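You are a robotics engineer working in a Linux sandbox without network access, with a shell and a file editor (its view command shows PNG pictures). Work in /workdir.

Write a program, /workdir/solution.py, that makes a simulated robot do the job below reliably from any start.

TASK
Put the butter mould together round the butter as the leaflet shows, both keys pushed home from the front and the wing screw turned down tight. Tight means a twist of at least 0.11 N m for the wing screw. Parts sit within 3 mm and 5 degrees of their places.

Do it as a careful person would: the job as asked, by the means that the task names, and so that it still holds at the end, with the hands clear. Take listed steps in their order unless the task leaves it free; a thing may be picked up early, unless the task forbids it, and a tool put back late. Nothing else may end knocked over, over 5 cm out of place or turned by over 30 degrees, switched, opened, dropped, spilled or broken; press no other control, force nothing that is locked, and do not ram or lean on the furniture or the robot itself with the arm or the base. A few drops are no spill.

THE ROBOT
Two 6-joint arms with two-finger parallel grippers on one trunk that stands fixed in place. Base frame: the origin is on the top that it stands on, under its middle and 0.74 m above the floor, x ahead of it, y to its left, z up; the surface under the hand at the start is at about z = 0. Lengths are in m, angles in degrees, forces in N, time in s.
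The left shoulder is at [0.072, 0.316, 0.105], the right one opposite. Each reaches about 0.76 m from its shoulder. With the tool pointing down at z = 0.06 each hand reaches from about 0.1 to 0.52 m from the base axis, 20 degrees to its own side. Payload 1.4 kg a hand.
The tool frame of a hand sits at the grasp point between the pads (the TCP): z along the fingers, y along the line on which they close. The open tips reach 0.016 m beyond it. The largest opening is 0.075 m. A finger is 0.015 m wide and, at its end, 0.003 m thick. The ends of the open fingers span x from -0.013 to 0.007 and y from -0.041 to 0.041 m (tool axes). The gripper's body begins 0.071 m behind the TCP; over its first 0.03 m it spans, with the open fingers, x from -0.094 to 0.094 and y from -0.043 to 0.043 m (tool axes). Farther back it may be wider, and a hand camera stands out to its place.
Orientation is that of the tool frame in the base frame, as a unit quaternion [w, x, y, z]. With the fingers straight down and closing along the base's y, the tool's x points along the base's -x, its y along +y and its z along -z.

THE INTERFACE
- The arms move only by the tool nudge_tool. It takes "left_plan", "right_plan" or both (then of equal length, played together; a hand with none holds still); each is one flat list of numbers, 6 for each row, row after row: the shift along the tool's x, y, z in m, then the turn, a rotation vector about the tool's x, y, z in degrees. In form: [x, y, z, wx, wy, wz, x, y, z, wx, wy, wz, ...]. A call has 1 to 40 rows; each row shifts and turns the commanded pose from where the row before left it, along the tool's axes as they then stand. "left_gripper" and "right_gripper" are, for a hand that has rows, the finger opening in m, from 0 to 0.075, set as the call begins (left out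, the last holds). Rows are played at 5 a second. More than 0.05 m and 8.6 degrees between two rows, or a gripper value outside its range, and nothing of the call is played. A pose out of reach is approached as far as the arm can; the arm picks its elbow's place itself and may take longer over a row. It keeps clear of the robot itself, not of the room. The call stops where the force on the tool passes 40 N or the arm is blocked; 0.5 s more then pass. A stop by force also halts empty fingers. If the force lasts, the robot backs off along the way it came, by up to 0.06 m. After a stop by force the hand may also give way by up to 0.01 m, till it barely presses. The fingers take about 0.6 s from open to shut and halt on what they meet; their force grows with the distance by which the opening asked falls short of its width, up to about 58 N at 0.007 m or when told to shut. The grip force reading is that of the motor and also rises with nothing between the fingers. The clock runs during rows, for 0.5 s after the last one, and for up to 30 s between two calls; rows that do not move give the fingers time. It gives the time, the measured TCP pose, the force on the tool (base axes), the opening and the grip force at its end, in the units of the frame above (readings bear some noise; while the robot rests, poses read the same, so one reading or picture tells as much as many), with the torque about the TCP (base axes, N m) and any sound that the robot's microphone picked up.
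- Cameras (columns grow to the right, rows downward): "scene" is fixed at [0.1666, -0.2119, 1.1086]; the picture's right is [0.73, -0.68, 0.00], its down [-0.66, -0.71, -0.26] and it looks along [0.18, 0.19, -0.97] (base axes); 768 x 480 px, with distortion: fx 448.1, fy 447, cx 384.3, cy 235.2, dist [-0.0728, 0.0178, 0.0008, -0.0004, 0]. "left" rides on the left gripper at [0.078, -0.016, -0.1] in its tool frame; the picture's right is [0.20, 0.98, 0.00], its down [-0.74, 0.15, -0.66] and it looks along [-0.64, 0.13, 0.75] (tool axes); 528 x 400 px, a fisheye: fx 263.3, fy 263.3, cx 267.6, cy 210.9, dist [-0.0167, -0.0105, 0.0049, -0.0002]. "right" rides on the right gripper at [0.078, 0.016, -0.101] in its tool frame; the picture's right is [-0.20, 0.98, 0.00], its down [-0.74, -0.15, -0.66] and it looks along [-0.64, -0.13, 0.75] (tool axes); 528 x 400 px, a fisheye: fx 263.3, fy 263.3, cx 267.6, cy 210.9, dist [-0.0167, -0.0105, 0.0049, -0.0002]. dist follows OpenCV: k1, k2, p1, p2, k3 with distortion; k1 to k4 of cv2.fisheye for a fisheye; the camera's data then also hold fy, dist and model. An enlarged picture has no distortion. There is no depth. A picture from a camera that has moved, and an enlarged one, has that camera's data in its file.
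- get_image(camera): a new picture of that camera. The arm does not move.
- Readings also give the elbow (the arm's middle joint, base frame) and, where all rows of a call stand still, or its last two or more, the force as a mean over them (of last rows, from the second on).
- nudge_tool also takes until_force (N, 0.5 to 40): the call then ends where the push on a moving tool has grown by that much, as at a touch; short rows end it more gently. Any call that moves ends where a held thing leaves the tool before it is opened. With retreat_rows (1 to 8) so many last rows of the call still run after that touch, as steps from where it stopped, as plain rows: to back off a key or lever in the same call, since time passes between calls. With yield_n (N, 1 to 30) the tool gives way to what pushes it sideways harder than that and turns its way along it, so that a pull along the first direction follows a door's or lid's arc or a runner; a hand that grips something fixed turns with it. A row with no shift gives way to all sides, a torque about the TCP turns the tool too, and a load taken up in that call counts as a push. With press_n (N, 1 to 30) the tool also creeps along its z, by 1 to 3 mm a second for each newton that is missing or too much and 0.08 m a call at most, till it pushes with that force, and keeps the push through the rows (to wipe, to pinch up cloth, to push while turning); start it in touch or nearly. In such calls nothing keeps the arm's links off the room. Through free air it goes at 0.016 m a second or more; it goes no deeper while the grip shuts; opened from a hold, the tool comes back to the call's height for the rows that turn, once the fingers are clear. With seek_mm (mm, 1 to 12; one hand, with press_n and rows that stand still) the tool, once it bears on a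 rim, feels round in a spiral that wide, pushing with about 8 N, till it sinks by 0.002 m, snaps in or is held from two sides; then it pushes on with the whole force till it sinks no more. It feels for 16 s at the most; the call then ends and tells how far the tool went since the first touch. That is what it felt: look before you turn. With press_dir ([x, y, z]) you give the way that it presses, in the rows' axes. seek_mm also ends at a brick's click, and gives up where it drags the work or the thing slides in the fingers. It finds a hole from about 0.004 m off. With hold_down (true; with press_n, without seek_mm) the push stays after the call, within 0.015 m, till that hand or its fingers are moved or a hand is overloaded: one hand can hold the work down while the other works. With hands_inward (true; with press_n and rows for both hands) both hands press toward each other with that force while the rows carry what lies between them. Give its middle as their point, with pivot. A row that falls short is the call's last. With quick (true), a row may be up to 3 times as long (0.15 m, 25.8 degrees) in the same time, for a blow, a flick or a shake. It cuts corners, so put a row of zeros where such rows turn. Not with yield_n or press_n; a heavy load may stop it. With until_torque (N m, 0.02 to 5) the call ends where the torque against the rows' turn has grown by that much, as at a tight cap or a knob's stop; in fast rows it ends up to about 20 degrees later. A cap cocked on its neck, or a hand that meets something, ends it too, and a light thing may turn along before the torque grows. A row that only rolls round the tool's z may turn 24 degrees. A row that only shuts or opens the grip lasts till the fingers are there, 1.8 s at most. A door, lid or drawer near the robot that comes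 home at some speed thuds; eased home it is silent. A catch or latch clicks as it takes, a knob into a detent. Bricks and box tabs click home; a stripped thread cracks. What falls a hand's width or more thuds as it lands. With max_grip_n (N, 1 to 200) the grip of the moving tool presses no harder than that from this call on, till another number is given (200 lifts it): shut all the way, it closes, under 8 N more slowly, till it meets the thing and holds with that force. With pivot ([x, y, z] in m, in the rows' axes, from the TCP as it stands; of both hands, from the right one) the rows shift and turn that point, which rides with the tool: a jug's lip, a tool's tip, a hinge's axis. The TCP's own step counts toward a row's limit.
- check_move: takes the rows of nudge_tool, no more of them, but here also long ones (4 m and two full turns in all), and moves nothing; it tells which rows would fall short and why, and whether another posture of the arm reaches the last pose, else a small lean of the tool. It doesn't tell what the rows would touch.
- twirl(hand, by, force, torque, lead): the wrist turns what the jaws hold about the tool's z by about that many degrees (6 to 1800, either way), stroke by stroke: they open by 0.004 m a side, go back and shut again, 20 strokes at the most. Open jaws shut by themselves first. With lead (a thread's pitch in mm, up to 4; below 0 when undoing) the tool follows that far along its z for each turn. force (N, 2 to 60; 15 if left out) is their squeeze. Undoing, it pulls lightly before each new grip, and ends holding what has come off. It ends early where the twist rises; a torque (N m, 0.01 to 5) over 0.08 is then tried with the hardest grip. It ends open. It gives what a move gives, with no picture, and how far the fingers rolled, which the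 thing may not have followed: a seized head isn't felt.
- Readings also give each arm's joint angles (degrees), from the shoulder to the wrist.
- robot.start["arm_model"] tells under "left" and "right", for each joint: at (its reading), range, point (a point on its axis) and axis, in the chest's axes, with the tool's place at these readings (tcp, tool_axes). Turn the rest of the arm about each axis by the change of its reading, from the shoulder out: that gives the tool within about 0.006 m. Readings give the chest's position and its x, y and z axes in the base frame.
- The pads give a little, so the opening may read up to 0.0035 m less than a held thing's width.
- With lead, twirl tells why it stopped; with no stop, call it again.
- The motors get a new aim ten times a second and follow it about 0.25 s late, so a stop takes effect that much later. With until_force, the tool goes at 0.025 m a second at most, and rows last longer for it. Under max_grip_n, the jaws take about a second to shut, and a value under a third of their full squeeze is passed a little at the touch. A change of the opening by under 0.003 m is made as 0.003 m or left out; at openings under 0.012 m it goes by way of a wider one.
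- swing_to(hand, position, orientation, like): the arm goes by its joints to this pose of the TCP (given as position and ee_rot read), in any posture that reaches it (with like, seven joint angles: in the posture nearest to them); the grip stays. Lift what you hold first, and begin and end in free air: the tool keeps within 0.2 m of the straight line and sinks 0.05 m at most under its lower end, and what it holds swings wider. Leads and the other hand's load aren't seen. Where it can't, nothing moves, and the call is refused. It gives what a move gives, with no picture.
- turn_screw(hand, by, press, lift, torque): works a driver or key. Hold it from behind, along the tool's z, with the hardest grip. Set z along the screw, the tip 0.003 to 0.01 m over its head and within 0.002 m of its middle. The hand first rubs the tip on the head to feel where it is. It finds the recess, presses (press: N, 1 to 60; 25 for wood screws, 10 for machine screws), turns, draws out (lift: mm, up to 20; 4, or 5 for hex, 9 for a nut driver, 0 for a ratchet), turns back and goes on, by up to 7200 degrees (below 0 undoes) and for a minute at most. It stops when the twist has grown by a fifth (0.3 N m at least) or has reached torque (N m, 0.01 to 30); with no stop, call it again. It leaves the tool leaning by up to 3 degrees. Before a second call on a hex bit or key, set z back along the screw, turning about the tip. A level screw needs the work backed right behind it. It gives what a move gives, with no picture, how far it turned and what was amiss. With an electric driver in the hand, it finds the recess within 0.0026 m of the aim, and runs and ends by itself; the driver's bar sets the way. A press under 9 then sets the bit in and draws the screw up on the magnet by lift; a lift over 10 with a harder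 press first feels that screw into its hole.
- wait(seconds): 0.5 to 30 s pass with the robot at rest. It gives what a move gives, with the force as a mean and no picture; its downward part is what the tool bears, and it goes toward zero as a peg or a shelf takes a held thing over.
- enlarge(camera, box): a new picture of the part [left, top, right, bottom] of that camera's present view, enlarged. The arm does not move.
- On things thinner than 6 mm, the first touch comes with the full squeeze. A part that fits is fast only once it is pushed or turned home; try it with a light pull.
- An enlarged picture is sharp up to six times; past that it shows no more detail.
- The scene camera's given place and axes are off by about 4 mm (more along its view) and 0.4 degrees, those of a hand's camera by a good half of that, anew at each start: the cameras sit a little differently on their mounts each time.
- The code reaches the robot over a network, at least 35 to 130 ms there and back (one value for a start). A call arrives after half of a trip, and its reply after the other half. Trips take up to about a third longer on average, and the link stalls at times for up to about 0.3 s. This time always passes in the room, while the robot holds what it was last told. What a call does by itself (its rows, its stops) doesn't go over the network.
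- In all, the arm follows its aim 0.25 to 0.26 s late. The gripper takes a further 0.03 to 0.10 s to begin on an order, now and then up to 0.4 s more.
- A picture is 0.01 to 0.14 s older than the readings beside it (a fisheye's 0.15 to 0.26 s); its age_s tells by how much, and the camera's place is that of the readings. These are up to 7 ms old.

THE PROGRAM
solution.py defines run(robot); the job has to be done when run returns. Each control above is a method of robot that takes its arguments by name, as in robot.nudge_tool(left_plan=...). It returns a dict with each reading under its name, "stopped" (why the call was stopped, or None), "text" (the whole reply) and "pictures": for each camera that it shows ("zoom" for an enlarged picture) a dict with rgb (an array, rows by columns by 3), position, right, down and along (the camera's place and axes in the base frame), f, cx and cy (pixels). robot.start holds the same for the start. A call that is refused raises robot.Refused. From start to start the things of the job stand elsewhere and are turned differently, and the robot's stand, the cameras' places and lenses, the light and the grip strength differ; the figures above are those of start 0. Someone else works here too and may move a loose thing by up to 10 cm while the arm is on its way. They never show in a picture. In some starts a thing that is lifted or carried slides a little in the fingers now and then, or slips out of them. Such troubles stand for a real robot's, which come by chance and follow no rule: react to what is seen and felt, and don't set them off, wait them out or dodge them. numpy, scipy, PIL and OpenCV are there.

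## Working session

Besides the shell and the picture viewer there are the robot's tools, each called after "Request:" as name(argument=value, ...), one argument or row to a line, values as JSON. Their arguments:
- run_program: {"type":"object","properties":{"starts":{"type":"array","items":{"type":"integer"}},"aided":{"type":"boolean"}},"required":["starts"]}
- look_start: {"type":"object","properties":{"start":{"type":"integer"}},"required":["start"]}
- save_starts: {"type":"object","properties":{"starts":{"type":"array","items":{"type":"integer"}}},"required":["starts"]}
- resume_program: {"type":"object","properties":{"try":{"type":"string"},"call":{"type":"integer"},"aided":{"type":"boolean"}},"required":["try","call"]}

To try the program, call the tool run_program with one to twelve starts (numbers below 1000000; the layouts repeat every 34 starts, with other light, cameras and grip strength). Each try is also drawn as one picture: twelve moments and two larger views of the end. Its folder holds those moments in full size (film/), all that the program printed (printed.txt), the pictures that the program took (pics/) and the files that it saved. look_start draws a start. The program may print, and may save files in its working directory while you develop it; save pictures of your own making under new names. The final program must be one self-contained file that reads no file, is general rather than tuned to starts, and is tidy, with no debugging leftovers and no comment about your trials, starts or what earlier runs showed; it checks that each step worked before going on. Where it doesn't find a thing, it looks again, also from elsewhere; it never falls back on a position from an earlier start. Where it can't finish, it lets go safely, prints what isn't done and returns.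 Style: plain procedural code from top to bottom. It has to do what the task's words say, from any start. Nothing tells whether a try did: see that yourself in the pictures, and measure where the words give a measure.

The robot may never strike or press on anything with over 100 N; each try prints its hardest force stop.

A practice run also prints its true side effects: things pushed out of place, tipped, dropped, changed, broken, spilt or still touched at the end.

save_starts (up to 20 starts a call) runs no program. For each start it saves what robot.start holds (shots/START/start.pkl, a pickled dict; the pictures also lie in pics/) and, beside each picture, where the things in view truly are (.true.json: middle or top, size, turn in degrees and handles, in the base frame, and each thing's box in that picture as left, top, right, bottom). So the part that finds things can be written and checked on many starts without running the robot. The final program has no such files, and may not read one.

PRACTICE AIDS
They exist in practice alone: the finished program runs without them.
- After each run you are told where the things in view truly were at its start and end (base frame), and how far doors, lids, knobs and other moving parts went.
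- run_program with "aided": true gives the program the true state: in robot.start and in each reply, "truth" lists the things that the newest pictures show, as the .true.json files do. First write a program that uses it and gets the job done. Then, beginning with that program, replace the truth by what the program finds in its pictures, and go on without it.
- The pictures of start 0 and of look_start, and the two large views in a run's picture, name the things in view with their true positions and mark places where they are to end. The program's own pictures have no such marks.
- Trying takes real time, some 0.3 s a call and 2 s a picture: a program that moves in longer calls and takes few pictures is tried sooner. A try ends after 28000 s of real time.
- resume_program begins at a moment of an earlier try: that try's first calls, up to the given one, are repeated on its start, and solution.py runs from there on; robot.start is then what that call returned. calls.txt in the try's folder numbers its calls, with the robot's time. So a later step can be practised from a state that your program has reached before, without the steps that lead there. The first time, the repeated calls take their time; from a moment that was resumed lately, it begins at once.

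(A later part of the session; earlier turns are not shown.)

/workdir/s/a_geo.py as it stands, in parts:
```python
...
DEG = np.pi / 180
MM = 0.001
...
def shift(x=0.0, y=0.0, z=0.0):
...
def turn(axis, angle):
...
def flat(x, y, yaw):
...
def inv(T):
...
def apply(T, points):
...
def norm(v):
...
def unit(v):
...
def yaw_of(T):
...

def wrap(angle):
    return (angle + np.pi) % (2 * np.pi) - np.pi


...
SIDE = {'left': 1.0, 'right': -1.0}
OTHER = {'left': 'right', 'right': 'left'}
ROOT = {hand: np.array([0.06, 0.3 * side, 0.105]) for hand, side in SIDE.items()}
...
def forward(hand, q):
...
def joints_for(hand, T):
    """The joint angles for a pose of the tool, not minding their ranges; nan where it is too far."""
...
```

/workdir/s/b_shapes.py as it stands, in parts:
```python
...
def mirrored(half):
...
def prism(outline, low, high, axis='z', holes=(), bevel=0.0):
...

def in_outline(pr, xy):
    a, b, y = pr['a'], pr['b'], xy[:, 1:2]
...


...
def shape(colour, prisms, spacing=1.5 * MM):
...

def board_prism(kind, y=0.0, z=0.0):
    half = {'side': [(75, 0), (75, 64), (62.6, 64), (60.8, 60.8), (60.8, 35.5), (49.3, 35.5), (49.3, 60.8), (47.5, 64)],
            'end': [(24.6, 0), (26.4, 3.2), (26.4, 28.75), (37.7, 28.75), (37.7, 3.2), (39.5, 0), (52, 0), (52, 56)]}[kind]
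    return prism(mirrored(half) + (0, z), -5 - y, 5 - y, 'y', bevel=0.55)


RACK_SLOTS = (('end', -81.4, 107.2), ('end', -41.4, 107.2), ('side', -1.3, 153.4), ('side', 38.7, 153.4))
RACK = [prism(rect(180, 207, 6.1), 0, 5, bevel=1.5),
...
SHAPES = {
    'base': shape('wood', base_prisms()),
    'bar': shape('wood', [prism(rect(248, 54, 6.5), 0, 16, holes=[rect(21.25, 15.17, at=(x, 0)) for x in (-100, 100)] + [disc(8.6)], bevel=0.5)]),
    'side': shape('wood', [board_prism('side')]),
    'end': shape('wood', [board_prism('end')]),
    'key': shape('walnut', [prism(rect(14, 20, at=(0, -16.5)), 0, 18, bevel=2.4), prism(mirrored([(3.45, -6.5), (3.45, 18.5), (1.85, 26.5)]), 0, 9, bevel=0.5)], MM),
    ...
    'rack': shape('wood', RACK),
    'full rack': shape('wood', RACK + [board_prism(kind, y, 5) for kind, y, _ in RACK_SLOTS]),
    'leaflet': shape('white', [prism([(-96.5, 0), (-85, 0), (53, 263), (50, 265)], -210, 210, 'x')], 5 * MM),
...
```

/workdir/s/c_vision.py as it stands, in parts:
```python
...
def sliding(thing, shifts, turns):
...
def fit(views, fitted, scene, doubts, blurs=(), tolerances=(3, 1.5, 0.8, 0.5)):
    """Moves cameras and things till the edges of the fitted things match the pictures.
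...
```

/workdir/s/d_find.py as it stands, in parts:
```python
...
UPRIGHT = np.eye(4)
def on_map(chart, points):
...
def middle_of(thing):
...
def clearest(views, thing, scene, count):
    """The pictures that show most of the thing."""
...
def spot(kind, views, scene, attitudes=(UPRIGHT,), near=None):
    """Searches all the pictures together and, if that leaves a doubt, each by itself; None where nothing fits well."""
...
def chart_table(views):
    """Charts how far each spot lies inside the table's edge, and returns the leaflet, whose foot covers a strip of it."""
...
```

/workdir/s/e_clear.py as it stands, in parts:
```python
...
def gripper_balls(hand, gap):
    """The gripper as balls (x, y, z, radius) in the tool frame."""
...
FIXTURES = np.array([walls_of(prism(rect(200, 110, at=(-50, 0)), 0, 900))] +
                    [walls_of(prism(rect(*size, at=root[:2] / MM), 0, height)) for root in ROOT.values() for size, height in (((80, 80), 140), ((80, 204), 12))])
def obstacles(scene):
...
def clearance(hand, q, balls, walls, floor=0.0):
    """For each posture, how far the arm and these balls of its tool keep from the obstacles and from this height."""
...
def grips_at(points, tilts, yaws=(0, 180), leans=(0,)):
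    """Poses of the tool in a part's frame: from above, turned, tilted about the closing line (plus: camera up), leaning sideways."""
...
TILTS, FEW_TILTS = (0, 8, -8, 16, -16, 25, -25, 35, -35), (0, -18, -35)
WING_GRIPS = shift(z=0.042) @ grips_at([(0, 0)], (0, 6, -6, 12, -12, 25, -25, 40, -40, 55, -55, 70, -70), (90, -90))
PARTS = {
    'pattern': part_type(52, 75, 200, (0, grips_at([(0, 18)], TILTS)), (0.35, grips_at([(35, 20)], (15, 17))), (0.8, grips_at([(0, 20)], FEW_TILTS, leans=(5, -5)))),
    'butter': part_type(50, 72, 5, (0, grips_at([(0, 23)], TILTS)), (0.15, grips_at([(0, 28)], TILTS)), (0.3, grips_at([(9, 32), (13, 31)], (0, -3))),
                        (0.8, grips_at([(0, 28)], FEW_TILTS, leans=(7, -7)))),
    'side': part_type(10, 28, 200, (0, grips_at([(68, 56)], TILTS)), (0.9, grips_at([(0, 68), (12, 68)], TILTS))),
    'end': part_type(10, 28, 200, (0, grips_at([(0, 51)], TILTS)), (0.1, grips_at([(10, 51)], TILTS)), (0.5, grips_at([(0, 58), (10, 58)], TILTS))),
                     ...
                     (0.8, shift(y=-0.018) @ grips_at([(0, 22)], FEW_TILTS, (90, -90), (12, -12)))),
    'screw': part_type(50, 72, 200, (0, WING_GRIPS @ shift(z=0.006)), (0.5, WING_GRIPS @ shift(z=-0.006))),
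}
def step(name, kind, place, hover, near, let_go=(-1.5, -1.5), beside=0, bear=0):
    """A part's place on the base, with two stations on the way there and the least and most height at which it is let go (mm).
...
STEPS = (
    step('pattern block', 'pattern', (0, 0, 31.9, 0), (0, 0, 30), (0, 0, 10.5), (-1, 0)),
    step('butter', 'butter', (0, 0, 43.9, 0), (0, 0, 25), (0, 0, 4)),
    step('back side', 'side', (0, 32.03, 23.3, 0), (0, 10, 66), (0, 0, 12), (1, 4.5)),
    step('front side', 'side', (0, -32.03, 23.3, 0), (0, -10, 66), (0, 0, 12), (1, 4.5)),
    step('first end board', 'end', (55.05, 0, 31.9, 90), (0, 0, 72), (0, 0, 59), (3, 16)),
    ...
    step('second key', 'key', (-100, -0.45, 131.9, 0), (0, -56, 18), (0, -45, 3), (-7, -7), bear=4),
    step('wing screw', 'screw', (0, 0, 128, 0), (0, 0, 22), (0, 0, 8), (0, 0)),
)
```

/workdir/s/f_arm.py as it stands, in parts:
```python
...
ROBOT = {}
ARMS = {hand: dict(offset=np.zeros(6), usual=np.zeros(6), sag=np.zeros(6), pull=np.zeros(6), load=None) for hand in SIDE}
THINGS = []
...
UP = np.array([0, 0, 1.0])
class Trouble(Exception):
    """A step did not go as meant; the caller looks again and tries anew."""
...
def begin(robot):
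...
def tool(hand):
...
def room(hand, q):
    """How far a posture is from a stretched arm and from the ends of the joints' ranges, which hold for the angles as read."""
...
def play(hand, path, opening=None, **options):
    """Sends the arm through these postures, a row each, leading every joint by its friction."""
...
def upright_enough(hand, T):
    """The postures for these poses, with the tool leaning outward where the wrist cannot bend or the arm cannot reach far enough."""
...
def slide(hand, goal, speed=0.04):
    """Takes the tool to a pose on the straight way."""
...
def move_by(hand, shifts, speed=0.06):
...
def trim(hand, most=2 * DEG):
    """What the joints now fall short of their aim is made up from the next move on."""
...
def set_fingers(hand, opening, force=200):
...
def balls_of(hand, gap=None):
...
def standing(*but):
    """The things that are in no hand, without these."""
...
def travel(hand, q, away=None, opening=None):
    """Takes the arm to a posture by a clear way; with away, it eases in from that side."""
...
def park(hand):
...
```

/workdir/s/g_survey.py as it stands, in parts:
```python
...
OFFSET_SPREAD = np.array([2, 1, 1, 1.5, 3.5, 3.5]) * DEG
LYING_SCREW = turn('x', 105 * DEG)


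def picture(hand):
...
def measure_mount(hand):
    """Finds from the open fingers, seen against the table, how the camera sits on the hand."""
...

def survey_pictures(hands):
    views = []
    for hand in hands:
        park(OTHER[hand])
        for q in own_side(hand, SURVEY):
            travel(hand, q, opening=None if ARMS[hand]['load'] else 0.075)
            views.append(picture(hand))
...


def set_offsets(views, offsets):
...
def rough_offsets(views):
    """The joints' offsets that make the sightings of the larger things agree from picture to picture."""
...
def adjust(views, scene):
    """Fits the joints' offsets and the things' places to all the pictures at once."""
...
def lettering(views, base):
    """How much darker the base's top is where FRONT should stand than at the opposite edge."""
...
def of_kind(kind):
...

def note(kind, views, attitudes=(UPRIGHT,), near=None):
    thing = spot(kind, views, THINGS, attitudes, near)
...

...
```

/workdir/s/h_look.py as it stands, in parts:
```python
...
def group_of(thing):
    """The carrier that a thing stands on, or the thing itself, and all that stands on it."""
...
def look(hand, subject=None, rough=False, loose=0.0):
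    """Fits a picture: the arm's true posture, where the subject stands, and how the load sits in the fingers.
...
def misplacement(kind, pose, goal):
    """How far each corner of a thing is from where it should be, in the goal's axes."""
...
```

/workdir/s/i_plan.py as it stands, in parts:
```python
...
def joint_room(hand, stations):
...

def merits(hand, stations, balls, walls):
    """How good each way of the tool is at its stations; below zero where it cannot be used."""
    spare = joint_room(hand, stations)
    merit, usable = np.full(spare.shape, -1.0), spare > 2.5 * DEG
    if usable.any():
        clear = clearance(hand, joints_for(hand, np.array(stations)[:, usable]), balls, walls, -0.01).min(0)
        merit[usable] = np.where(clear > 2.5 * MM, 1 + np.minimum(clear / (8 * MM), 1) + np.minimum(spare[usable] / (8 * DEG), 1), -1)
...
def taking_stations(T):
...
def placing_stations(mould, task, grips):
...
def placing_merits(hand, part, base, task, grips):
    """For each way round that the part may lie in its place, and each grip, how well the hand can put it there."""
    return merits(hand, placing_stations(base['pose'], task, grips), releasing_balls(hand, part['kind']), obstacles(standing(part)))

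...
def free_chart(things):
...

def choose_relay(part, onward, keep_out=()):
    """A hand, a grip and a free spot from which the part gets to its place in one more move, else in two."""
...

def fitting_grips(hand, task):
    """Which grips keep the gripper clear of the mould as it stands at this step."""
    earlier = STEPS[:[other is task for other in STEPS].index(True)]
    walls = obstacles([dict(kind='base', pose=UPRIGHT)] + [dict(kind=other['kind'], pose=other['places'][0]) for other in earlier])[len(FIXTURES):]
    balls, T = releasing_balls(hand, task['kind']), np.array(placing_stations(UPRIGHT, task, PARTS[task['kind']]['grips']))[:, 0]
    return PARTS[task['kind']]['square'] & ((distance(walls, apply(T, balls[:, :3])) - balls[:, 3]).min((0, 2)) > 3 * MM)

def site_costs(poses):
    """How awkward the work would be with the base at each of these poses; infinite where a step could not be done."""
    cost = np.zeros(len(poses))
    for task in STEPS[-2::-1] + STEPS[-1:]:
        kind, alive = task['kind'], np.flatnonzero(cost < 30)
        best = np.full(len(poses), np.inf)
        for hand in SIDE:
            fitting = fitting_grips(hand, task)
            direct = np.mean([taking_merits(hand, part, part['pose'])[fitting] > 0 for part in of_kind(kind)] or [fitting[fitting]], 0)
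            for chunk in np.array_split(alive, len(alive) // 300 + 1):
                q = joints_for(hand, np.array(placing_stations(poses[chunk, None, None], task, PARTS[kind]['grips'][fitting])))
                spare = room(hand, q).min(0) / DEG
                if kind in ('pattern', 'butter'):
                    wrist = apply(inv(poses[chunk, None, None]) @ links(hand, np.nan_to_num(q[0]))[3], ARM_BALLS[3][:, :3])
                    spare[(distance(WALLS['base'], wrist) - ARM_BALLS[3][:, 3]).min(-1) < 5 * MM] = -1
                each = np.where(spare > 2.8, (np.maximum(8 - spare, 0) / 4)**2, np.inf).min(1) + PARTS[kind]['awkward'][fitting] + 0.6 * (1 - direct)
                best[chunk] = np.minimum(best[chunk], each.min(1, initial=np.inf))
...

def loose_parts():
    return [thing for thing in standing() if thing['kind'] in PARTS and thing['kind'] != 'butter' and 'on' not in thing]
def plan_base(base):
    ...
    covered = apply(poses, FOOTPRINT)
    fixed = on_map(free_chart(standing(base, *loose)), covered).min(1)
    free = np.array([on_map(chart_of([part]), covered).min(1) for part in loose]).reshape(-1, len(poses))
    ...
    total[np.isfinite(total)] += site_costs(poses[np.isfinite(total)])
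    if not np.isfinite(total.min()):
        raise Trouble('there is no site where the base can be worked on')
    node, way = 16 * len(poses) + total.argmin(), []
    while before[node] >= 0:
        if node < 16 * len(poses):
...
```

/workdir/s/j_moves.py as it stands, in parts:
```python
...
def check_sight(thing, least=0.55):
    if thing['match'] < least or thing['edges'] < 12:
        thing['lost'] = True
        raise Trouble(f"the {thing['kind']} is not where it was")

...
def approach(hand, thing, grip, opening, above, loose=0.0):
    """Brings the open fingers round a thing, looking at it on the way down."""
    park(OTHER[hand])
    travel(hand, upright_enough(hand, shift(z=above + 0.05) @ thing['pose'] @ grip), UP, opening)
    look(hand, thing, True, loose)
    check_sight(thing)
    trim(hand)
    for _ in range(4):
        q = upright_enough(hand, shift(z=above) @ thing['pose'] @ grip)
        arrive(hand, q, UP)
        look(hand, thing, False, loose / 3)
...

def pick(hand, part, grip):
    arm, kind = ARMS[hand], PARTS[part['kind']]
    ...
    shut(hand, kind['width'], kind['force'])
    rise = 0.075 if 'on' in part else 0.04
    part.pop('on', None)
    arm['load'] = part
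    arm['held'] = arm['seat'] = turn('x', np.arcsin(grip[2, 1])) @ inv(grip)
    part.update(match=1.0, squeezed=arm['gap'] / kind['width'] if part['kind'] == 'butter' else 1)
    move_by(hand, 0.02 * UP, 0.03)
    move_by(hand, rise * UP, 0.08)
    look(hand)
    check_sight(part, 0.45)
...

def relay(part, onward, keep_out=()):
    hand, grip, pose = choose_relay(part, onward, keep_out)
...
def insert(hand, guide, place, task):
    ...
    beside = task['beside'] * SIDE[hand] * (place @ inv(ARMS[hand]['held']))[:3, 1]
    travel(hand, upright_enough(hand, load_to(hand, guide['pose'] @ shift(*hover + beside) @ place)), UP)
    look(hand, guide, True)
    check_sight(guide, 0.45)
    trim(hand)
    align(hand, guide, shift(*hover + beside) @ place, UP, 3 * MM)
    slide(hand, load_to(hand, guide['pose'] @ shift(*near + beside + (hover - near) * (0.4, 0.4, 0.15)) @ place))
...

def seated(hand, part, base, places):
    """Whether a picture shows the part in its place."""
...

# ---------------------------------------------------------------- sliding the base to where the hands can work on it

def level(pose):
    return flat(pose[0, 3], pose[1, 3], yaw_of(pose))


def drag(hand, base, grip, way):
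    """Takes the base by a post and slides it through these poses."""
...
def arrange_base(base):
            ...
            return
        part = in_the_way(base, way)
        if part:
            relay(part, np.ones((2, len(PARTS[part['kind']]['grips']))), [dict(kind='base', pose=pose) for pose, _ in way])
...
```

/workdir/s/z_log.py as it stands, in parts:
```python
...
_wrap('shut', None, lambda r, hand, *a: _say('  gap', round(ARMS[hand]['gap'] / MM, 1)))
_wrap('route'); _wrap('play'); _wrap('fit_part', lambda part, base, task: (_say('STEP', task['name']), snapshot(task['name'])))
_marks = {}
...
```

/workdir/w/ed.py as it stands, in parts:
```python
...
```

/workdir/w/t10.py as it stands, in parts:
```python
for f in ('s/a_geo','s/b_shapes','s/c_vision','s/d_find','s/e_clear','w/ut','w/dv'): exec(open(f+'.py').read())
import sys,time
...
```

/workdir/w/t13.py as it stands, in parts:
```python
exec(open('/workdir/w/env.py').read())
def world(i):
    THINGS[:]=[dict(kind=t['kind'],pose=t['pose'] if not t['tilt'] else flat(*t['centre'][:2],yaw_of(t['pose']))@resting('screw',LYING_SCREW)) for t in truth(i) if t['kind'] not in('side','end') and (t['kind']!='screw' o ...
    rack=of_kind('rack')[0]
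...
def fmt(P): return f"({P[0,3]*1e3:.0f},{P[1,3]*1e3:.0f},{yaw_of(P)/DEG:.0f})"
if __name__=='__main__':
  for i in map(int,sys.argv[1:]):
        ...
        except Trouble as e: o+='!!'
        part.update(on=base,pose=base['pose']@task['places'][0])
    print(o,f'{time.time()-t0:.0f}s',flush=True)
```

```bash
cd /workdir && cat > w/e1.py <<'E'
exec(open('/workdir/w/ed.py').read())
ed('b_shapes', '''def in_outline(pr, xy):''', '''def placed(prisms, T):
    """The prisms, taken to this pose."""
    found = []
    for pr in prisms:
        R = T[:3, :3] @ pr['R']
        at = T[:3, 3] @ R
        found.append(dict(pr, R=R, loops=[loop + at[:2] for loop in pr['loops']], a=pr['a'] + at[:2], b=pr['b'] + at[:2],
                          low=pr['low'] + at, high=pr['high'] + at, corners=apply(T, pr['corners'])))
    return found


def in_outline(pr, xy):''',
'''def board_prism(kind, y=0.0, z=0.0):
    half = {'side': [(75, 0), (75, 64), (62.6, 64), (60.8, 60.8), (60.8, 35.5), (49.3, 35.5), (49.3, 60.8), (47.5, 64)],
            'end': [(24.6, 0), (26.4, 3.2), (26.4, 28.75), (37.7, 28.75), (37.7, 3.2), (39.5, 0), (52, 0), (52, 56)]}[kind]
    return prism(mirrored(half) + (0, z), -5 - y, 5 - y, 'y', bevel=0.55)


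''','''BOARDS = {kind: [prism(mirrored(half), -5, 5, 'y', bevel=0.55)] for kind, half in (
    ('side', [(75, 0), (75, 64), (62.6, 64), (60.8, 60.8), (60.8, 35.5), (49.3, 35.5), (49.3, 60.8), (47.5, 64)]),
    ('end', [(24.6, 0), (26.4, 3.2), (26.4, 28.75), (37.7, 28.75), (37.7, 3.2), (39.5, 0), (52, 0), (52, 56)]))}
''',
"[board_prism('side')]","BOARDS['side']","[board_prism('end')]","BOARDS['end']",
"[board_prism(kind, y, 5) for kind, y, _ in RACK_SLOTS]","[placed(BOARDS[kind], shift(0, y * MM, 5 * MM))[0] for kind, y, _ in RACK_SLOTS]")
ed('e_clear', "WING_GRIPS = shift(z=0.042) @ grips_at([(0, 0)], (0, 6, -6, 12, -12, 25, -25, 40, -40, 55, -55, 70, -70), (90, -90))\n", "",
"""(0, WING_GRIPS @ shift(z=0.006)), (0.5, WING_GRIPS @ shift(z=-0.006))),""",
"""(0, grips_at([(0, 36)], TILTS, (90, -90))),
                       (0, shift(z=0.042) @ grips_at([(0, 0)], (72, -72, 82, -82, 93, -93, 105, -105), (90, -90)) @ shift(z=-0.01))),""",
"(0, 0, 128, 0), (0, 0, 22), (0, 0, 8), (0, 0)),", "(0, 0, 122.5, 0), (0, 0, 28), (0, 0, 13.5), (-2, -2)),",
'''    step('wing screw',''','''    step('wing screw',''')
ed('i_plan', "balls, walls, -0.01).min(0)", "balls, walls).min(0)",
'''def site_costs(poses):
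    """How awkward the work would be with the base at each of these poses; infinite where a step could not be done."""
    cost = np.zeros(len(poses))
    for task in STEPS[-2::-1] + STEPS[-1:]:
''','''def turning_poses(hand, mould, angles):
    """Poses of the upright tool over the screw, turned by these angles from the middle of the wrist's range."""
    x, y = mould[..., 0, 3], mould[..., 1, 3]
    return flat(x, y, np.arctan2(ROOT[hand][1] - y, ROOT[hand][0] - x) + angles) @ shift(z=0.154) @ turn('x', np.pi)


def turning_room(hand, mould):
    return joint_room(hand, [turning_poses(hand, mould, angle * DEG) for angle in range(-90, 91, 45)])


def tightness(spare):
    return np.where(spare > 2.8 * DEG, (np.maximum(8 - spare / DEG, 0) / 4)**2, np.inf)


def site_costs(poses):
    """How awkward the work would be with the base at each of these poses; infinite where a step could not be done."""
    cost = tightness(np.maximum(*(turning_room(hand, poses) for hand in SIDE)))
    for task in [task for task in STEPS[-2::-1] + STEPS[-1:] if not done(task)]:
''',
"""                spare = room(hand, q).min(0) / DEG
""","""                spare = room(hand, q).min(0)
""",
"np.where(spare > 2.8, (np.maximum(8 - spare, 0) / 4)**2, np.inf).min(1)", "tightness(spare).min(1)",
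"for part in of_kind(kind)] or", "for part in unplaced(kind)] or",
"""            direct = np.mean(""","""            direct = np.mean(""",
'''def loose_parts():''','''def loose_parts():''',
'''def fitting_grips(''','''def done(task):
    return any(thing.get('task') == task['name'] for thing in THINGS)


def unplaced(kind):
    return [part for part in of_kind(kind) if 'task' not in part]


def fitting_grips(''',
"""            fitting = fitting_grips(hand, task)
""","""            fitting = fitting_grips(hand, task)
""",
"fixed = on_map(free_chart(standing(base, *loose)), covered)", "fixed = on_map(free_chart(standing(*group_of(base), *loose)), covered)")
E
python3 w/e1.py; sed -i "s/def world(i):/def world(i):/; s/if t\['kind'\] not in('side','end') and (t\['kind'\]!='screw' or t\['tilt'\])/if t['kind'] not in('side','end') and (t['kind']!='screw' or t['tilt'] or t['pose'][2,3]<.003)/; s/part.update(on=base,pose=base\['pose'\]@task\['places'\]\[0\])/part.update(on=base,pose=base['pose']@task['places'][0],task=task['name'])/" w/t13.py; nproc; seq 0 23 | xargs -P 8 -n 3 python3 w/t13.py | sort -n
```

```text
2
0 (442,229,38)->(342,229,58) n6 legs[np.int32(2)] 35s | pat:L but:l44L sid:L sid:L end:L end:L pre:rL bar:L key:L key:L scr:L 45s
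1 (418,166,-81)->(298,186,-71) n7 legs[np.int32(3)] 30s | pat:L but:l44L sid:L sid:L end:L end:L pre:R bar:lL key:L key:rL scr:L 37s
2 (439,104,-88)->(299,124,-98) n8 legs[np.int32(3)] 16s  move bar| pat:L but:r44L sid:L sid:L end:L end:L pre:L bar:L key:R key:rL scr:L 16s
3 (427,103,-163)->(267,163,107) n10 legs[np.int32(4)] 14s | pat:rL but:r5L sid:L sid:L end:L end:L pre:R bar:L key:L key:R scr:L 20s
4 (408,111,-89)->(288,151,-49) n7 legs[np.int32(3)] 17s | pat:R but:r5L sid:L sid:L end:L end:L pre:L bar:L key:rR key:!! scr:L 24s
5 (406,105,-103)->(266,105,-23) n15 legs[np.int32(3)] 11s  move bar| pat:R but:R sid:L sid:L end:L end:L pre:R bar:L key:rR key:rR scr:L 22s
6 (423,238,91)->(323,258,101) n6 legs[np.int32(6)] 19s  move bar| pat:L but:L sid:L sid:L end:L end:L pre:L bar:L key:lL key:rL scr:L 27s
7 (388,151,90)->(328,171,90) n4 legs[np.int32(6)] 31s | pat:L but:r44L sid:L sid:L end:L end:L pre:R bar:L key:L key:rL scr:L 40s
8 (420,253,-99)->(340,253,-79) n5 legs[np.int32(7)] 23s  move bar| pat:rL but:L sid:L sid:L end:L end:L pre:L bar:L key:L key:L scr:L 28s
9 (443,208,-87)->(303,208,-87) n8 legs[np.int32(3)] 24s  move bar| pat:rL but:l5L sid:L sid:L end:L end:L pre:rL bar:L key:L key:L scr:L 41s
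10 (239,51,71)->(219,111,91) n4 legs[np.int32(11)] 20s | pat:rL but:R sid:L sid:L end:L end:L pre:R bar:L key:L key:R scr:L 27s
11 (370,297,-94)->(330,277,-74) n4 legs[np.int32(7)] 23s  move bar| pat:L but:l5L sid:L sid:L end:L end:L pre:L bar:L key:L key:L scr:L 28s
12 (399,36,91)->(299,136,81) n6 legs[np.int32(6)] 23s | pat:rL but:r44L sid:L sid:L end:L end:L pre:L bar:L key:rL key:R scr:L 33s
13 (477,284,-16)->(357,244,-76) n7 legs[np.int32(3)] 25s | pat:rL but:r5L sid:L sid:L end:L end:L pre:L bar:L key:lL key:L scr:L 38s
14 (464,195,20)->(264,175,-90) n20 legs[np.int32(2)] 19s  move bar| pat:lL but:l44L sid:L sid:L end:L end:L pre:R bar:L key:R key:rL scr:L 27s
15 (445,181,-95)->(325,201,-55) n8 legs[np.int32(3)] 22s  move bar| pat:L but:l44L sid:L sid:L end:L end:L pre:rL bar:L key:L key:rL scr:L 36s
16 (385,250,-92)->(365,250,-122) n4 legs[np.int32(7)] 36s | pat:L but:l5L sid:L sid:L end:L end:L pre:L bar:L key:L key:rL scr:L 42s
17 (393,189,87)->(333,209,97) n4 legs[np.int32(6)] 17s | pat:L but:L sid:L sid:L end:L end:L pre:L bar:L key:L key:rL scr:L 19s
18 (497,334,-2)->(317,274,28) n10 legs[np.int32(2)] 25s  move bar| pat:L but:L sid:L sid:L end:L end:L pre:L bar:L key:rL key:rL scr:lR 37s
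19 (461,206,5)->(341,186,-55) n7 legs[np.int32(3)] 22s | pat:rL but:r44L sid:L sid:L end:L end:L pre:rL bar:L key:rR key:L scr:L 36s
20 (446,222,177)->(306,262,137) n8 legs[np.int32(5)] 12s  move pattern| pat:L but:L sid:L sid:L end:L end:L pre:L bar:L key:rL key:rL scr:L 18s
21 (425,203,179)->(225,83,-91) n11 legs[np.int32(7)] 27s | pat:lL but:L sid:L sid:L end:L end:L pre:L bar:L key:R scr:L 32s
22 (517,242,1)->(277,202,11) n13 legs[np.int32(2)] 21s  move pattern move bar| pat:L but:l44L sid:L sid:L end:L end:L pre:L bar:rL key:L key:L scr:lR 36s
23 (426,-151,89)->(306,-151,89) n8 legs[np.int32(10)] 10s  move bar| pat:R but:R sid:L sid:L end:R end:R pre:R bar:L key:R key:R scr:L 14s
```

```bash
cd /workdir && cat > w/t16.py <<'E'
exec(open('/workdir/w/t13.py').read().split("if __name__")[0])
world(4); base=of_kind('base')[0]; base['pose']=flat(.288,.151,-49*DEG)
for task in STEPS[:8]:
    part=unplaced(task['kind'])[0]; part.update(on=base,pose=base['pose']@task['places'][0],task=task['name'])
for key,task in zip(of_kind('key'),STEPS[8:10]):
    print(fmt(key['pose']),[ (taking_merits(h,key,key['pose'])>0).sum() for h in SIDE],(onward_merits(key,base,task)>0).sum(1))
    for h in SIDE:
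        g=PARTS['key']['grips'][:11]
        print(h,joint_room(h,placing_stations(base['pose'],task,g))[0]/DEG, onward_merits(key,base,task)[list(SIDE).index(h)][:11],fitting_grips(h,task)[:11])
    key.update(on=base,pose=base['pose']@task['places'][0],task=task['name'])
E
python3 w/t16.py
```

```text
(264,-263,-66) [np.int64(0), np.int64(4)] [0 2]
left [-1.52 -3.27 -5.14  1.97  1.48  2.06 -2.24 -1.64  1.17 -8.45 -1.44] [-1. -1. -1. -1. -1. -1. -1. -1. -1. -1. -1.] [False  True  True  True False  True False  True False  True False]
right [ 12.72  16.25  18.9  -49.38 -57.3  -48.45 -57.3  -57.3    0.77 -57.3   13.78] [-1.    2.39  2.54 -1.   -1.   -1.   -1.   -1.   -1.   -1.   -1.  ] [False  True  True  True False  True False  True False  True False]
(383,-414,-148) [np.int64(0), np.int64(13)] [0 0]
left [ -4.25  -7.25 -10.13   1.26   1.76   0.44  -0.08  -3.22   0.63 -10.96  -4.58] [-1. -1. -1. -1. -1. -1. -1. -1. -1. -1. -1.] [False  True  True  True False  True False  True False  True False]
right [-57.3   -0.43   5.8  -57.3  -57.3  -24.34 -57.3  -57.3  -57.3  -57.3  -57.3 ] [-1. -1. -1. -1. -1. -1. -1. -1. -1. -1. -1.] [False  True  True  True False  True False  True False  True False]
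```

```bash
cd /workdir && cat > w/e1.py <<'E'
exec(open('/workdir/w/ed.py').read())
ed('i_plan', "def merits(hand, stations, balls, walls):", "def merits(hand, stations, balls, walls, least=2.5 * DEG):", "spare > 2.5 * DEG", "spare > least",
"releasing_balls(hand, part['kind']), obstacles(standing(part)))", "releasing_balls(hand, part['kind']), obstacles(standing(part)), 1.5 * DEG)",
'''def fitting_grips(hand, task):
    """Which grips keep the gripper clear of the mould as it stands at this step."""
    earlier = STEPS[:[other is task for other in STEPS].index(True)]
    walls = obstacles([dict(kind='base', pose=UPRIGHT)] + [dict(kind=other['kind'], pose=other['places'][0]) for other in earlier])[len(FIXTURES):]
''','''def mould_at(pose, task):
    """The mould as it stands when this step begins."""
    earlier = STEPS[:[other is task for other in STEPS].index(True)]
    return [dict(kind='base', pose=pose)] + [dict(kind=other['kind'], pose=pose @ other['places'][0]) for other in earlier]


def fitting_grips(hand, task):
    """Which grips keep the gripper clear of the mould at this step."""
    walls = obstacles(mould_at(UPRIGHT, task))[len(FIXTURES):]
''',
'''def loose_parts():''','''def workable(pose, task):
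    """Whether a whole arm keeps clear at this step, with the base at this pose."""
    stations = placing_stations(pose, task, PARTS[task['kind']]['grips'][PARTS[task['kind']]['square']])
    return any(merits(hand, stations, releasing_balls(hand, task['kind']), obstacles(mould_at(pose, task)), 2.8 * DEG).max() > 0 for hand in SIDE)


def loose_parts():''',
'''    if not np.isfinite(total.min()):
        raise Trouble('there is no site where the base can be worked on')
    node, way = 16 * len(poses) + total.argmin(), []
''','''    sites = (k for k in np.argsort(total)[:200] if np.isfinite(total[k]) and all(done(task) or workable(poses[k], task) for task in STEPS))
    site = next(sites, None)
    if site is None:
        raise Trouble('there is no site where the base can be worked on')
    node, way = 16 * len(poses) + site, []
''')
s=open('/workdir/s/j_moves.py').read()
a=s.index('def seated('); b=s.index('# ---------------------------------------------------------------- sliding the base')
s=s[:a]+'''def seated(hand, part, base, task):
    """Whether a picture shows the part in its place."""
    look(hand, part, False, 2.0)
    check_sight(part, 0.45)
    miss = min((misplacement(part['kind'], part['pose'], base['pose'] @ place) for place in task['places']), key=lambda miss: norm(miss).max())
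    return norm(miss).max() < 0.005 and (part['kind'] != 'key' or abs(miss[:, 1].mean()) < 0.002)


def fetch(part, base, task):
    """Gets the part into a hand that can put it in its place, by way of free spots if need be."""
    for hand, arm in ARMS.items():
        if arm['load'] is part and placing_merits(hand, part, base, task, inv(arm['held'])[None]).max() > 0:
            return hand
    empty_hands()
    for _ in range(4):
        onward = onward_merits(part, base, task)
        choice = choose_grip(part, onward)
        if choice:
            pick(choice[0], part, choice[1])
            return choice[0]
        relay(part, onward)
    raise Trouble(f"no grip takes the {task['name']} to its place")


def next_part(base, task):
    """Of two like parts the one in hand comes first, then one that is already on the base, then one that can go there straight."""
    parts = unplaced(task['kind'])
    return max(parts, key=lambda part: (any(arm['load'] is part for arm in ARMS.values()), part.get('on') is base,
                                        choose_grip(part, onward_merits(part, base, task)) is not None))


def fit_part(base, task):
    part = next_part(base, task)
    hand = fetch(part, base, task)
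    merit = placing_merits(hand, part, base, task, inv(ARMS[hand]['held'])[None])[:, 0]
    if part['kind'] == 'screw':
        start_screw(hand, base, task, merit > min(0, merit.max() - 1e-6))
    else:
        place = task['places'][merit.argmax()]
        insert(hand, base, place, task)
        let_go(hand)
        part.update(on=base, pose=base['pose'] @ place)
        if not seated(hand, part, base, task):
            raise Trouble(f"the {task['name']} does not sit in its place")
        part['pose'] = base['pose'] @ place
    part['task'] = task['name']


# ---------------------------------------------------------------- the wing screw

PITCH = 0.002
FREE_TWISTS = [0.09]


def helix(hand, bar, T, angles):
    """The postures that turn the tool from this pose clockwise about the bar's hole, as far as the joints allow."""
    q = joints_for(hand, bar['pose'] @ shift(z=-PITCH * angles / (2 * np.pi)) @ turn('z', -angles) @ inv(bar['pose']) @ T)
    return q[np.cumprod(room(hand, q) > 1.2 * DEG) > 0]


def start_screw(hand, base, task, usable):
    """Sets the screw into the bar's hole, turned so that the same grip can give it its first part of a turn."""
    arm, bar, places = ARMS[hand], of_kind('bar')[0], base['pose'] @ task['places'][usable]
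    screw, angles = arm['load'], np.arange(0, 100, 5) * DEG

    def first_turn(T):
        q = helix(hand, bar, T, angles)
        return q[np.cumprod(clearance(hand, q, balls_of(hand)[:len(gripper_balls(hand, 0))], obstacles(standing())) > 3 * MM) > 0]

    place = max(places, key=lambda place: len(first_turn(load_to(hand, place))) + joint_room(hand, [load_to(hand, shift(*task['near']) @ place)]) / (2 * DEG))
    insert(hand, bar, inv(bar['pose']) @ place, task)
    play(hand, [arm['aim'], *first_turn(forward(hand, arm['aim']))])
    let_go(hand)
    screw['on'] = base
    look(hand, screw, False, 2.0)
    check_sight(screw, 0.45)
    if screw_height(screw, bar) > 0.014 or (screw['pose'][:3, 2] @ UP) < np.cos(8 * DEG):
        raise Trouble('the wing screw has not taken')


def screw_height(screw, bar):
    """How high the screw's tip is over the bar's underside."""
    return (inv(bar['pose']) @ screw['pose'])[2, 3]


def stroke(hand, bar, sweep):
    """Turns the gripped screw by this angle, in small strides once the twist rises; True when it stands against its stop."""
    q = helix(hand, bar, forward(hand, ARMS[hand]['aim']), np.arange(0, sweep, 2 * DEG))
    k, twist = 0, 0.0
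    while k < len(q) - 1 and twist < 0.33:
        k = min(k + (1 if twist > 0.07 else 6), len(q) - 1)
        reading = play(hand, [q[k]])[hand + '_wrist_torque'][2]
        twist = reading - np.median(FREE_TWISTS)
        FREE_TWISTS.append(reading)
    return twist >= 0.33


def tighten(base):
    """Turns the screw down by half turns, taking the wing anew for each, till it is tight."""
    screw, bar = of_kind('screw')[0], of_kind('bar')[0]
    hand = max(SIDE, key=lambda hand: turning_room(hand, bar['pose']))
    arm, at = ARMS[hand], None
    for _ in range(20):
        middle = turning_poses(hand, bar['pose'], 0.0)
        start = wrap(2 * (yaw_of(screw['pose']) + np.pi / 2 - yaw_of(middle) - 15 * DEG)) / 2 + 15 * DEG
        screw['pose'] = bar['pose'] @ shift(z=screw_height(screw, bar)) @ turn('z', yaw_of(screw['pose']) - yaw_of(bar['pose']))
        if at is None:
            approach(hand, screw, inv(screw['pose']) @ turning_poses(hand, bar['pose'], start), 0.072, 0.045, 1.0)
        else:
            back = upright_enough(hand, turning_poses(hand, bar['pose'], np.linspace(at, start, 24)))
            play(hand, [*back, back[-1]])
            look(hand, screw, True, 1.0)
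            check_sight(screw, 0.45)
            slide(hand, turning_poses(hand, bar['pose'], start))
        shut(hand, PARTS['screw']['width'], 200)
        held = inv(tool(hand)) @ screw['pose']
        tight = stroke(hand, bar, start + 91 * DEG)
        screw['pose'], at = tool(hand) @ held, wrap(yaw_of(tool(hand)) - yaw_of(middle))
        set_fingers(hand, 0.072)
        if tight:
            move_by(hand, 0.05 * UP)
            look(hand, screw, True, 1.0)
            check_sight(screw, 0.45)
            if screw_height(screw, bar) > -0.002:
                raise Trouble('the wing screw binds before it is down')
            return
    raise Trouble('the wing screw does not get tight')


'''+s[b:]
s=s.replace('''def relay(part, onward, keep_out=()):''','''def empty_hands():
    """Sets down whatever a hand holds."""
    for hand, arm in ARMS.items():
        if arm['load']:
            set_down(hand, spot_for_load(hand))


def relay(part, onward, keep_out=()):''')
s=s.replace('''    travel(hand, upright_enough(hand, load_to(hand, guide['pose'] @ shift(*hover + beside) @ place)), UP)
    look(hand, guide, True)
    check_sight(guide, 0.45)
    trim(hand)
''','''    park(OTHER[hand])
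    over = guide['pose'] @ shift(*hover + beside) @ place
    for rise in (0.17 - over[2, 3], 0) if over[2, 3] < 0.13 else (0,):
        travel(hand, upright_enough(hand, load_to(hand, shift(z=rise) @ guide['pose'] @ shift(*hover + beside) @ place)), UP)
        look(hand, guide, True)
        check_sight(guide, 0.45)
    trim(hand)
''')
s=s.replace('''    rise = 0.075 if 'on' in part else 0.04
    part.pop('on', None)
''','''    carrier = part.pop('on', None)
''').replace('''    move_by(hand, 0.02 * UP, 0.03)
    move_by(hand, rise * UP, 0.08)
''','''    draw_back(hand)
    move_by(hand, 0.02 * UP, 0.03)
    move_by(hand, (0.075 if carrier else 0.04) * UP, 0.08)
''').replace('''def pick(hand, part, grip):''','''def draw_back(hand):
    """Draws a held key out of its tenon, if it is in one."""
    key = ARMS[hand]['load']
    if key and key['kind'] == 'key' and 0.125 < key['pose'][2, 3] < 0.14:
        move_by(hand, -0.045 * key['pose'][:3, 1], 0.02)


def pick(hand, part, grip):''')
s=s.replace('''    if thing['match'] < least or thing['edges'] < 12:
        thing['lost'] = True
''','''    if thing['match'] < least or thing['edges'] < 12:
        (thing['on'] if 'on' in thing and thing['on']['match'] < 0.5 else thing)['lost'] = True
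''')
open('/workdir/s/j_moves.py','w').write(s)
ed('i_plan', '''def choose_relay(''','''def spot_for_load(hand):
    """A free spot where the hand can set its load down with the grip it has."""
    part = ARMS[hand]['load']
    poses, welcome = free_spots(part, [])
    merit = merits(hand, taking_stations(poses @ inv(ARMS[hand]['held'])), releasing_balls(hand, part['kind']), obstacles(standing()))
    if merit.max(initial=-1) < 0:
        raise Trouble(f"there is no free spot for the {part['kind']}")
    return poses[np.where(merit > 0, merit + welcome - norm(poses[:, :2, 3] - tool(hand)[:2, 3]), -99).argmax()]


def choose_relay(''')
E
python3 w/e1.py
cat > s/k_recover.py <<'E'


# ---------------------------------------------------------------- looking again, and recovering from trouble

WANTED = {'base': 1, 'rack': 1, 'pattern': 1, 'butter': 1, 'press': 1, 'bar': 1, 'key': 2, 'screw': 1}
ATTITUDES = {'screw': (UPRIGHT, LYING_SCREW)}


def viewpoint(target, views):
    """A hand and a clear posture whose camera looks down at the target, from another side than these views."""
    rng, options = np.random.default_rng(len(views)), []
    for hand, arm in ARMS.items():
        q = rng.uniform(np.array([-100, -45, -45, 30, -45, -105]) * DEG, np.array([100, 50, 40, 83, 45, 105]) * DEG, (20000, 6))
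        eye = forward(hand, q) @ arm['mount']
        seen, at = apply(inv(eye), target[None])[:, 0], eye[:, :3, 3]
        cost = 3 * norm(unit(seen) - (0, -0.35, 0.94)) + 4 * np.abs(norm(seen) - 0.33) + 1.5 * (1 - unit(at - target)[:, 2]) + 0.15 * np.abs(q - arm['aim']).max(1)
        cost += sum(np.exp(-norm(at - view['pose'][:3, 3]) / 0.08) for view in views) + 2 * bool(arm['load'])
        best = np.argsort(cost)[:150]
        best = best[clearance(hand, q[best], balls_of(hand), obstacles(standing()), 0.15) > 0.03]
        options += [(cost[k], hand, q[k]) for k in best[:1]]
    if not options:
        raise Trouble('there is no clear place to look from')
    return min(options, key=lambda option: option[0])[1:]


def search(kind, scene, around=None, attitudes=(UPRIGHT,)):
    """Looks for a thing round a spot and then all over the table, till two pictures agree; gives the thing or None, and the pictures."""
    targets = [] if around is None else [(np.r_[around, 0], np.r_[around, 0.2])] * 4
    views, sightings = [], []
    targets += [(np.array([x, y, 0]), None) for y in (0.45, 0.15, -0.15, -0.45) for x in (0.2, 0.48)]
    while targets and len(views) < 18:
        target, near = targets.pop(0)
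        hand, q = viewpoint(target, views)
        park(OTHER[hand])
        travel(hand, q, UP)
        views.append(picture(hand))
        thing = spot(kind, views[-1:], scene, attitudes, near)
        if thing:
            same = [other for other in sightings if norm(middle_of(other) - middle_of(thing)) < 0.03]
            if same:
                return max(same + [thing], key=lambda thing: thing['match']), views
            sightings.append(thing)
            targets.insert(0, (middle_of(thing), np.r_[middle_of(thing)[:2], 0.06]))
    return None, views


def refind(thing):
    """Finds a thing that has been moved or dropped, with all that stands on it."""
    thing.pop('on', None)
    group, kind = group_of(thing), thing['kind']
    members = [inv(thing['pose']) @ member['pose'] for member in group]
    if len(group) > 1:
        kind = 'group'
        SHAPES[kind] = shape('wood', [pr for member, T in zip(group, members) for pr in placed(SHAPES[member['kind']]['prisms'], T)])
    scene = [other for other in THINGS if not any(other is member for member in group)]
    found, _ = search(kind, scene, thing['pose'][:2, 3], ATTITUDES.get(kind, (UPRIGHT,)))
    if not found:
        raise Trouble(f"the {thing['kind']} cannot be found")
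    if thing['kind'] == 'base' and found['pose'][:3, 0] @ thing['pose'][:3, 0] < 0:
        found['pose'] = found['pose'] @ turn('z', np.pi)
    for member, T in zip(group, members):
        member['pose'] = found['pose'] @ T
    thing['sited'] = False


def find_missing():
    """Searches for each thing that the survey did not show."""
    for kind, count in WANTED.items():
        while len(of_kind(kind)) < count:
            thing, views = search('full rack' if kind == 'rack' else kind, THINGS, None, ATTITUDES.get(kind, (UPRIGHT,)))
            if not thing:
                raise Trouble(f'the {kind} cannot be found')
            take_in(thing, views)


def recover():
    """Gets the hands clear and finds what is lost."""
    for hand, arm in ARMS.items():
        part = arm['load']
        if part and arm['gap'] < PARTS[part['kind']]['width'] - 0.007:
            part.update(lost=True, pose=shift(*tool(hand)[:2, 3]), squeezed=1)
            arm['load'] = None
        if part and arm['load']:
            part.pop('lost', None)
        if tool(hand)[2, 3] < 0.19:
            if not arm['load']:
                set_fingers(hand, min(0.075, arm['gap'] + 0.012))
            draw_back(hand)
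            move_by(hand, (0.2 - tool(hand)[2, 3]) * UP)
    for thing in THINGS:
        if thing.get('lost'):
            refind(thing)
            del thing['lost']


def persist(action, *arguments):
    """Does a thing; after a trouble, recovers and tries again."""
    for attempt in range(6):
        try:
            if attempt:
                recover()
            return action(*arguments)
        except (Trouble, ROBOT['robot'].Refused) as trouble:
            last = trouble
    raise Trouble(str(last))
E
cat > s/y_run.py <<'E'


def do_step(base, task):
    if not base.get('sited') and not done(STEPS[7]):
        arrange_base(base)
        base['sited'] = True
    fit_part(base, task)


def finish():
    base = of_kind('base')[0]
    for task in STEPS:
        if not done(task):
            persist(do_step, base, task)
    persist(tighten, base)
    for hand in SIDE:
        persist(park, hand)


def run(robot):
    begin(robot)
    survey()
    persist(find_missing)
    finish()
E
cat > w/e2.py <<'E'
exec(open('/workdir/w/ed.py').read())
s=open('/workdir/s/g_survey.py').read()
a=s.index('def note(');
s=s[:a]+'''def take_in(thing, views):
    """Notes a thing that the pictures show, and what goes with it."""
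    if not any(other is thing for other in THINGS):
        THINGS.append(thing)
    if thing['kind'] == 'base' and lettering(views, thing) < 0:
        thing['pose'] = thing['pose'] @ turn('z', np.pi)
    if thing['kind'] == 'butter':
        THINGS.append(spot('slab', views, THINGS, near=np.r_[thing['pose'][:2, 3], 0.08]) or dict(kind='slab', pose=level(thing['pose'])))
    if thing['kind'] == 'full rack':
        thing['kind'] = 'rack'
        THINGS.extend(dict(kind=kind, pose=thing['pose'] @ shift(0, y * MM, 5 * MM), on=thing) for kind, y, _ in RACK_SLOTS)
        screw = dict(kind='screw', pose=thing['pose'] @ shift(0, 0.0807, 0.005), on=thing)
        fit(clearest(views, screw, THINGS, 3), [screw], THINGS + [screw], [[(screw, sliding(screw, 1.5, 4))]], (5, 3), (2, 1.2))
        if screw['match'] > 0.55:
            THINGS.append(screw)


def survey():
    """Looks over the table with both hands and notes the things on it."""
    for hand in SIDE:
        move_by(hand, 0.12 * UP, 0.15)
    for hand in SIDE:
        park(hand)
        measure_mount(hand)
    views = survey_pictures()
    set_offsets(views, rough_offsets(views))
    THINGS.append(chart_table(views))
    for kind in ('base', 'full rack', 'bar', 'butter', 'pattern', 'press'):
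        THINGS.extend(filter(None, [spot(kind, views, THINGS)]))
    adjust(views, THINGS)
    THINGS[0] = chart_table(views)
    for thing in THINGS[1:]:
        take_in(thing, views)
    for kind in ('key', 'key') if of_kind('screw') else ('screw', 'key', 'key'):
        THINGS.extend(filter(None, [spot(kind, views, THINGS, ATTITUDES.get(kind, (UPRIGHT,)))]))
'''
s=s.replace('''def survey_pictures(hands):
    views = []
    for hand in hands:''','''def survey_pictures():
    views = []
    for hand in SIDE:''').replace("opening=None if ARMS[hand]['load'] else 0.075","opening=0.075").replace("LYING_SCREW = turn('x', 105 * DEG)\n","LYING_SCREW = turn('x', 105 * DEG)\nATTITUDES = {'screw': (UPRIGHT, LYING_SCREW)}\n")
open('/workdir/s/g_survey.py','w').write(s)
ed('k_recover',"ATTITUDES = {'screw': (UPRIGHT, LYING_SCREW)}\n","")
ed('j_moves','''def level(pose):
    return flat(pose[0, 3], pose[1, 3], yaw_of(pose))


''','',
'''        part = in_the_way(base, way)
''','''        empty_hands()
        part = in_the_way(base, way)
''')
ed('a_geo','''def wrap(angle):''','''def level(pose):
    return flat(pose[0, 3], pose[1, 3], yaw_of(pose))


def wrap(angle):''')
ed('z_log',"_wrap('fit_part', lambda part, base, task: (_say('STEP', task['name']), snapshot(task['name'])))",
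"""_wrap('fit_part'); _wrap('fetch'); _wrap('arrange_base'); _wrap('start_screw')
def _mark(name):
    while name in _marks: name += '+'
    _say('STEP', name); snapshot(name)
_wrap('do_step', lambda base, task: _mark(task['name'])); _wrap('tighten', lambda base: _mark('tighten')); _wrap('recover', lambda: _mark('recover'))
_wrap('search', lambda kind, *a: _say('search', kind), lambda r, *a: _say('  found', r[0] and (_fmt(r[0]['pose']), round(r[0]['match'], 2)), len(r[1])))
_wrap('stroke', None, lambda r, *a: _say('  stroke', r, FREE_TWISTS[-4:]))
_wrap('lettering', None, lambda r, *a: _say('lettering', round(r, 3)))
_wrap('refind'); _wrap('find_missing')""")
E
python3 w/e2.py; ./mk resume 024_start3 screw
```

```text
call 507
```

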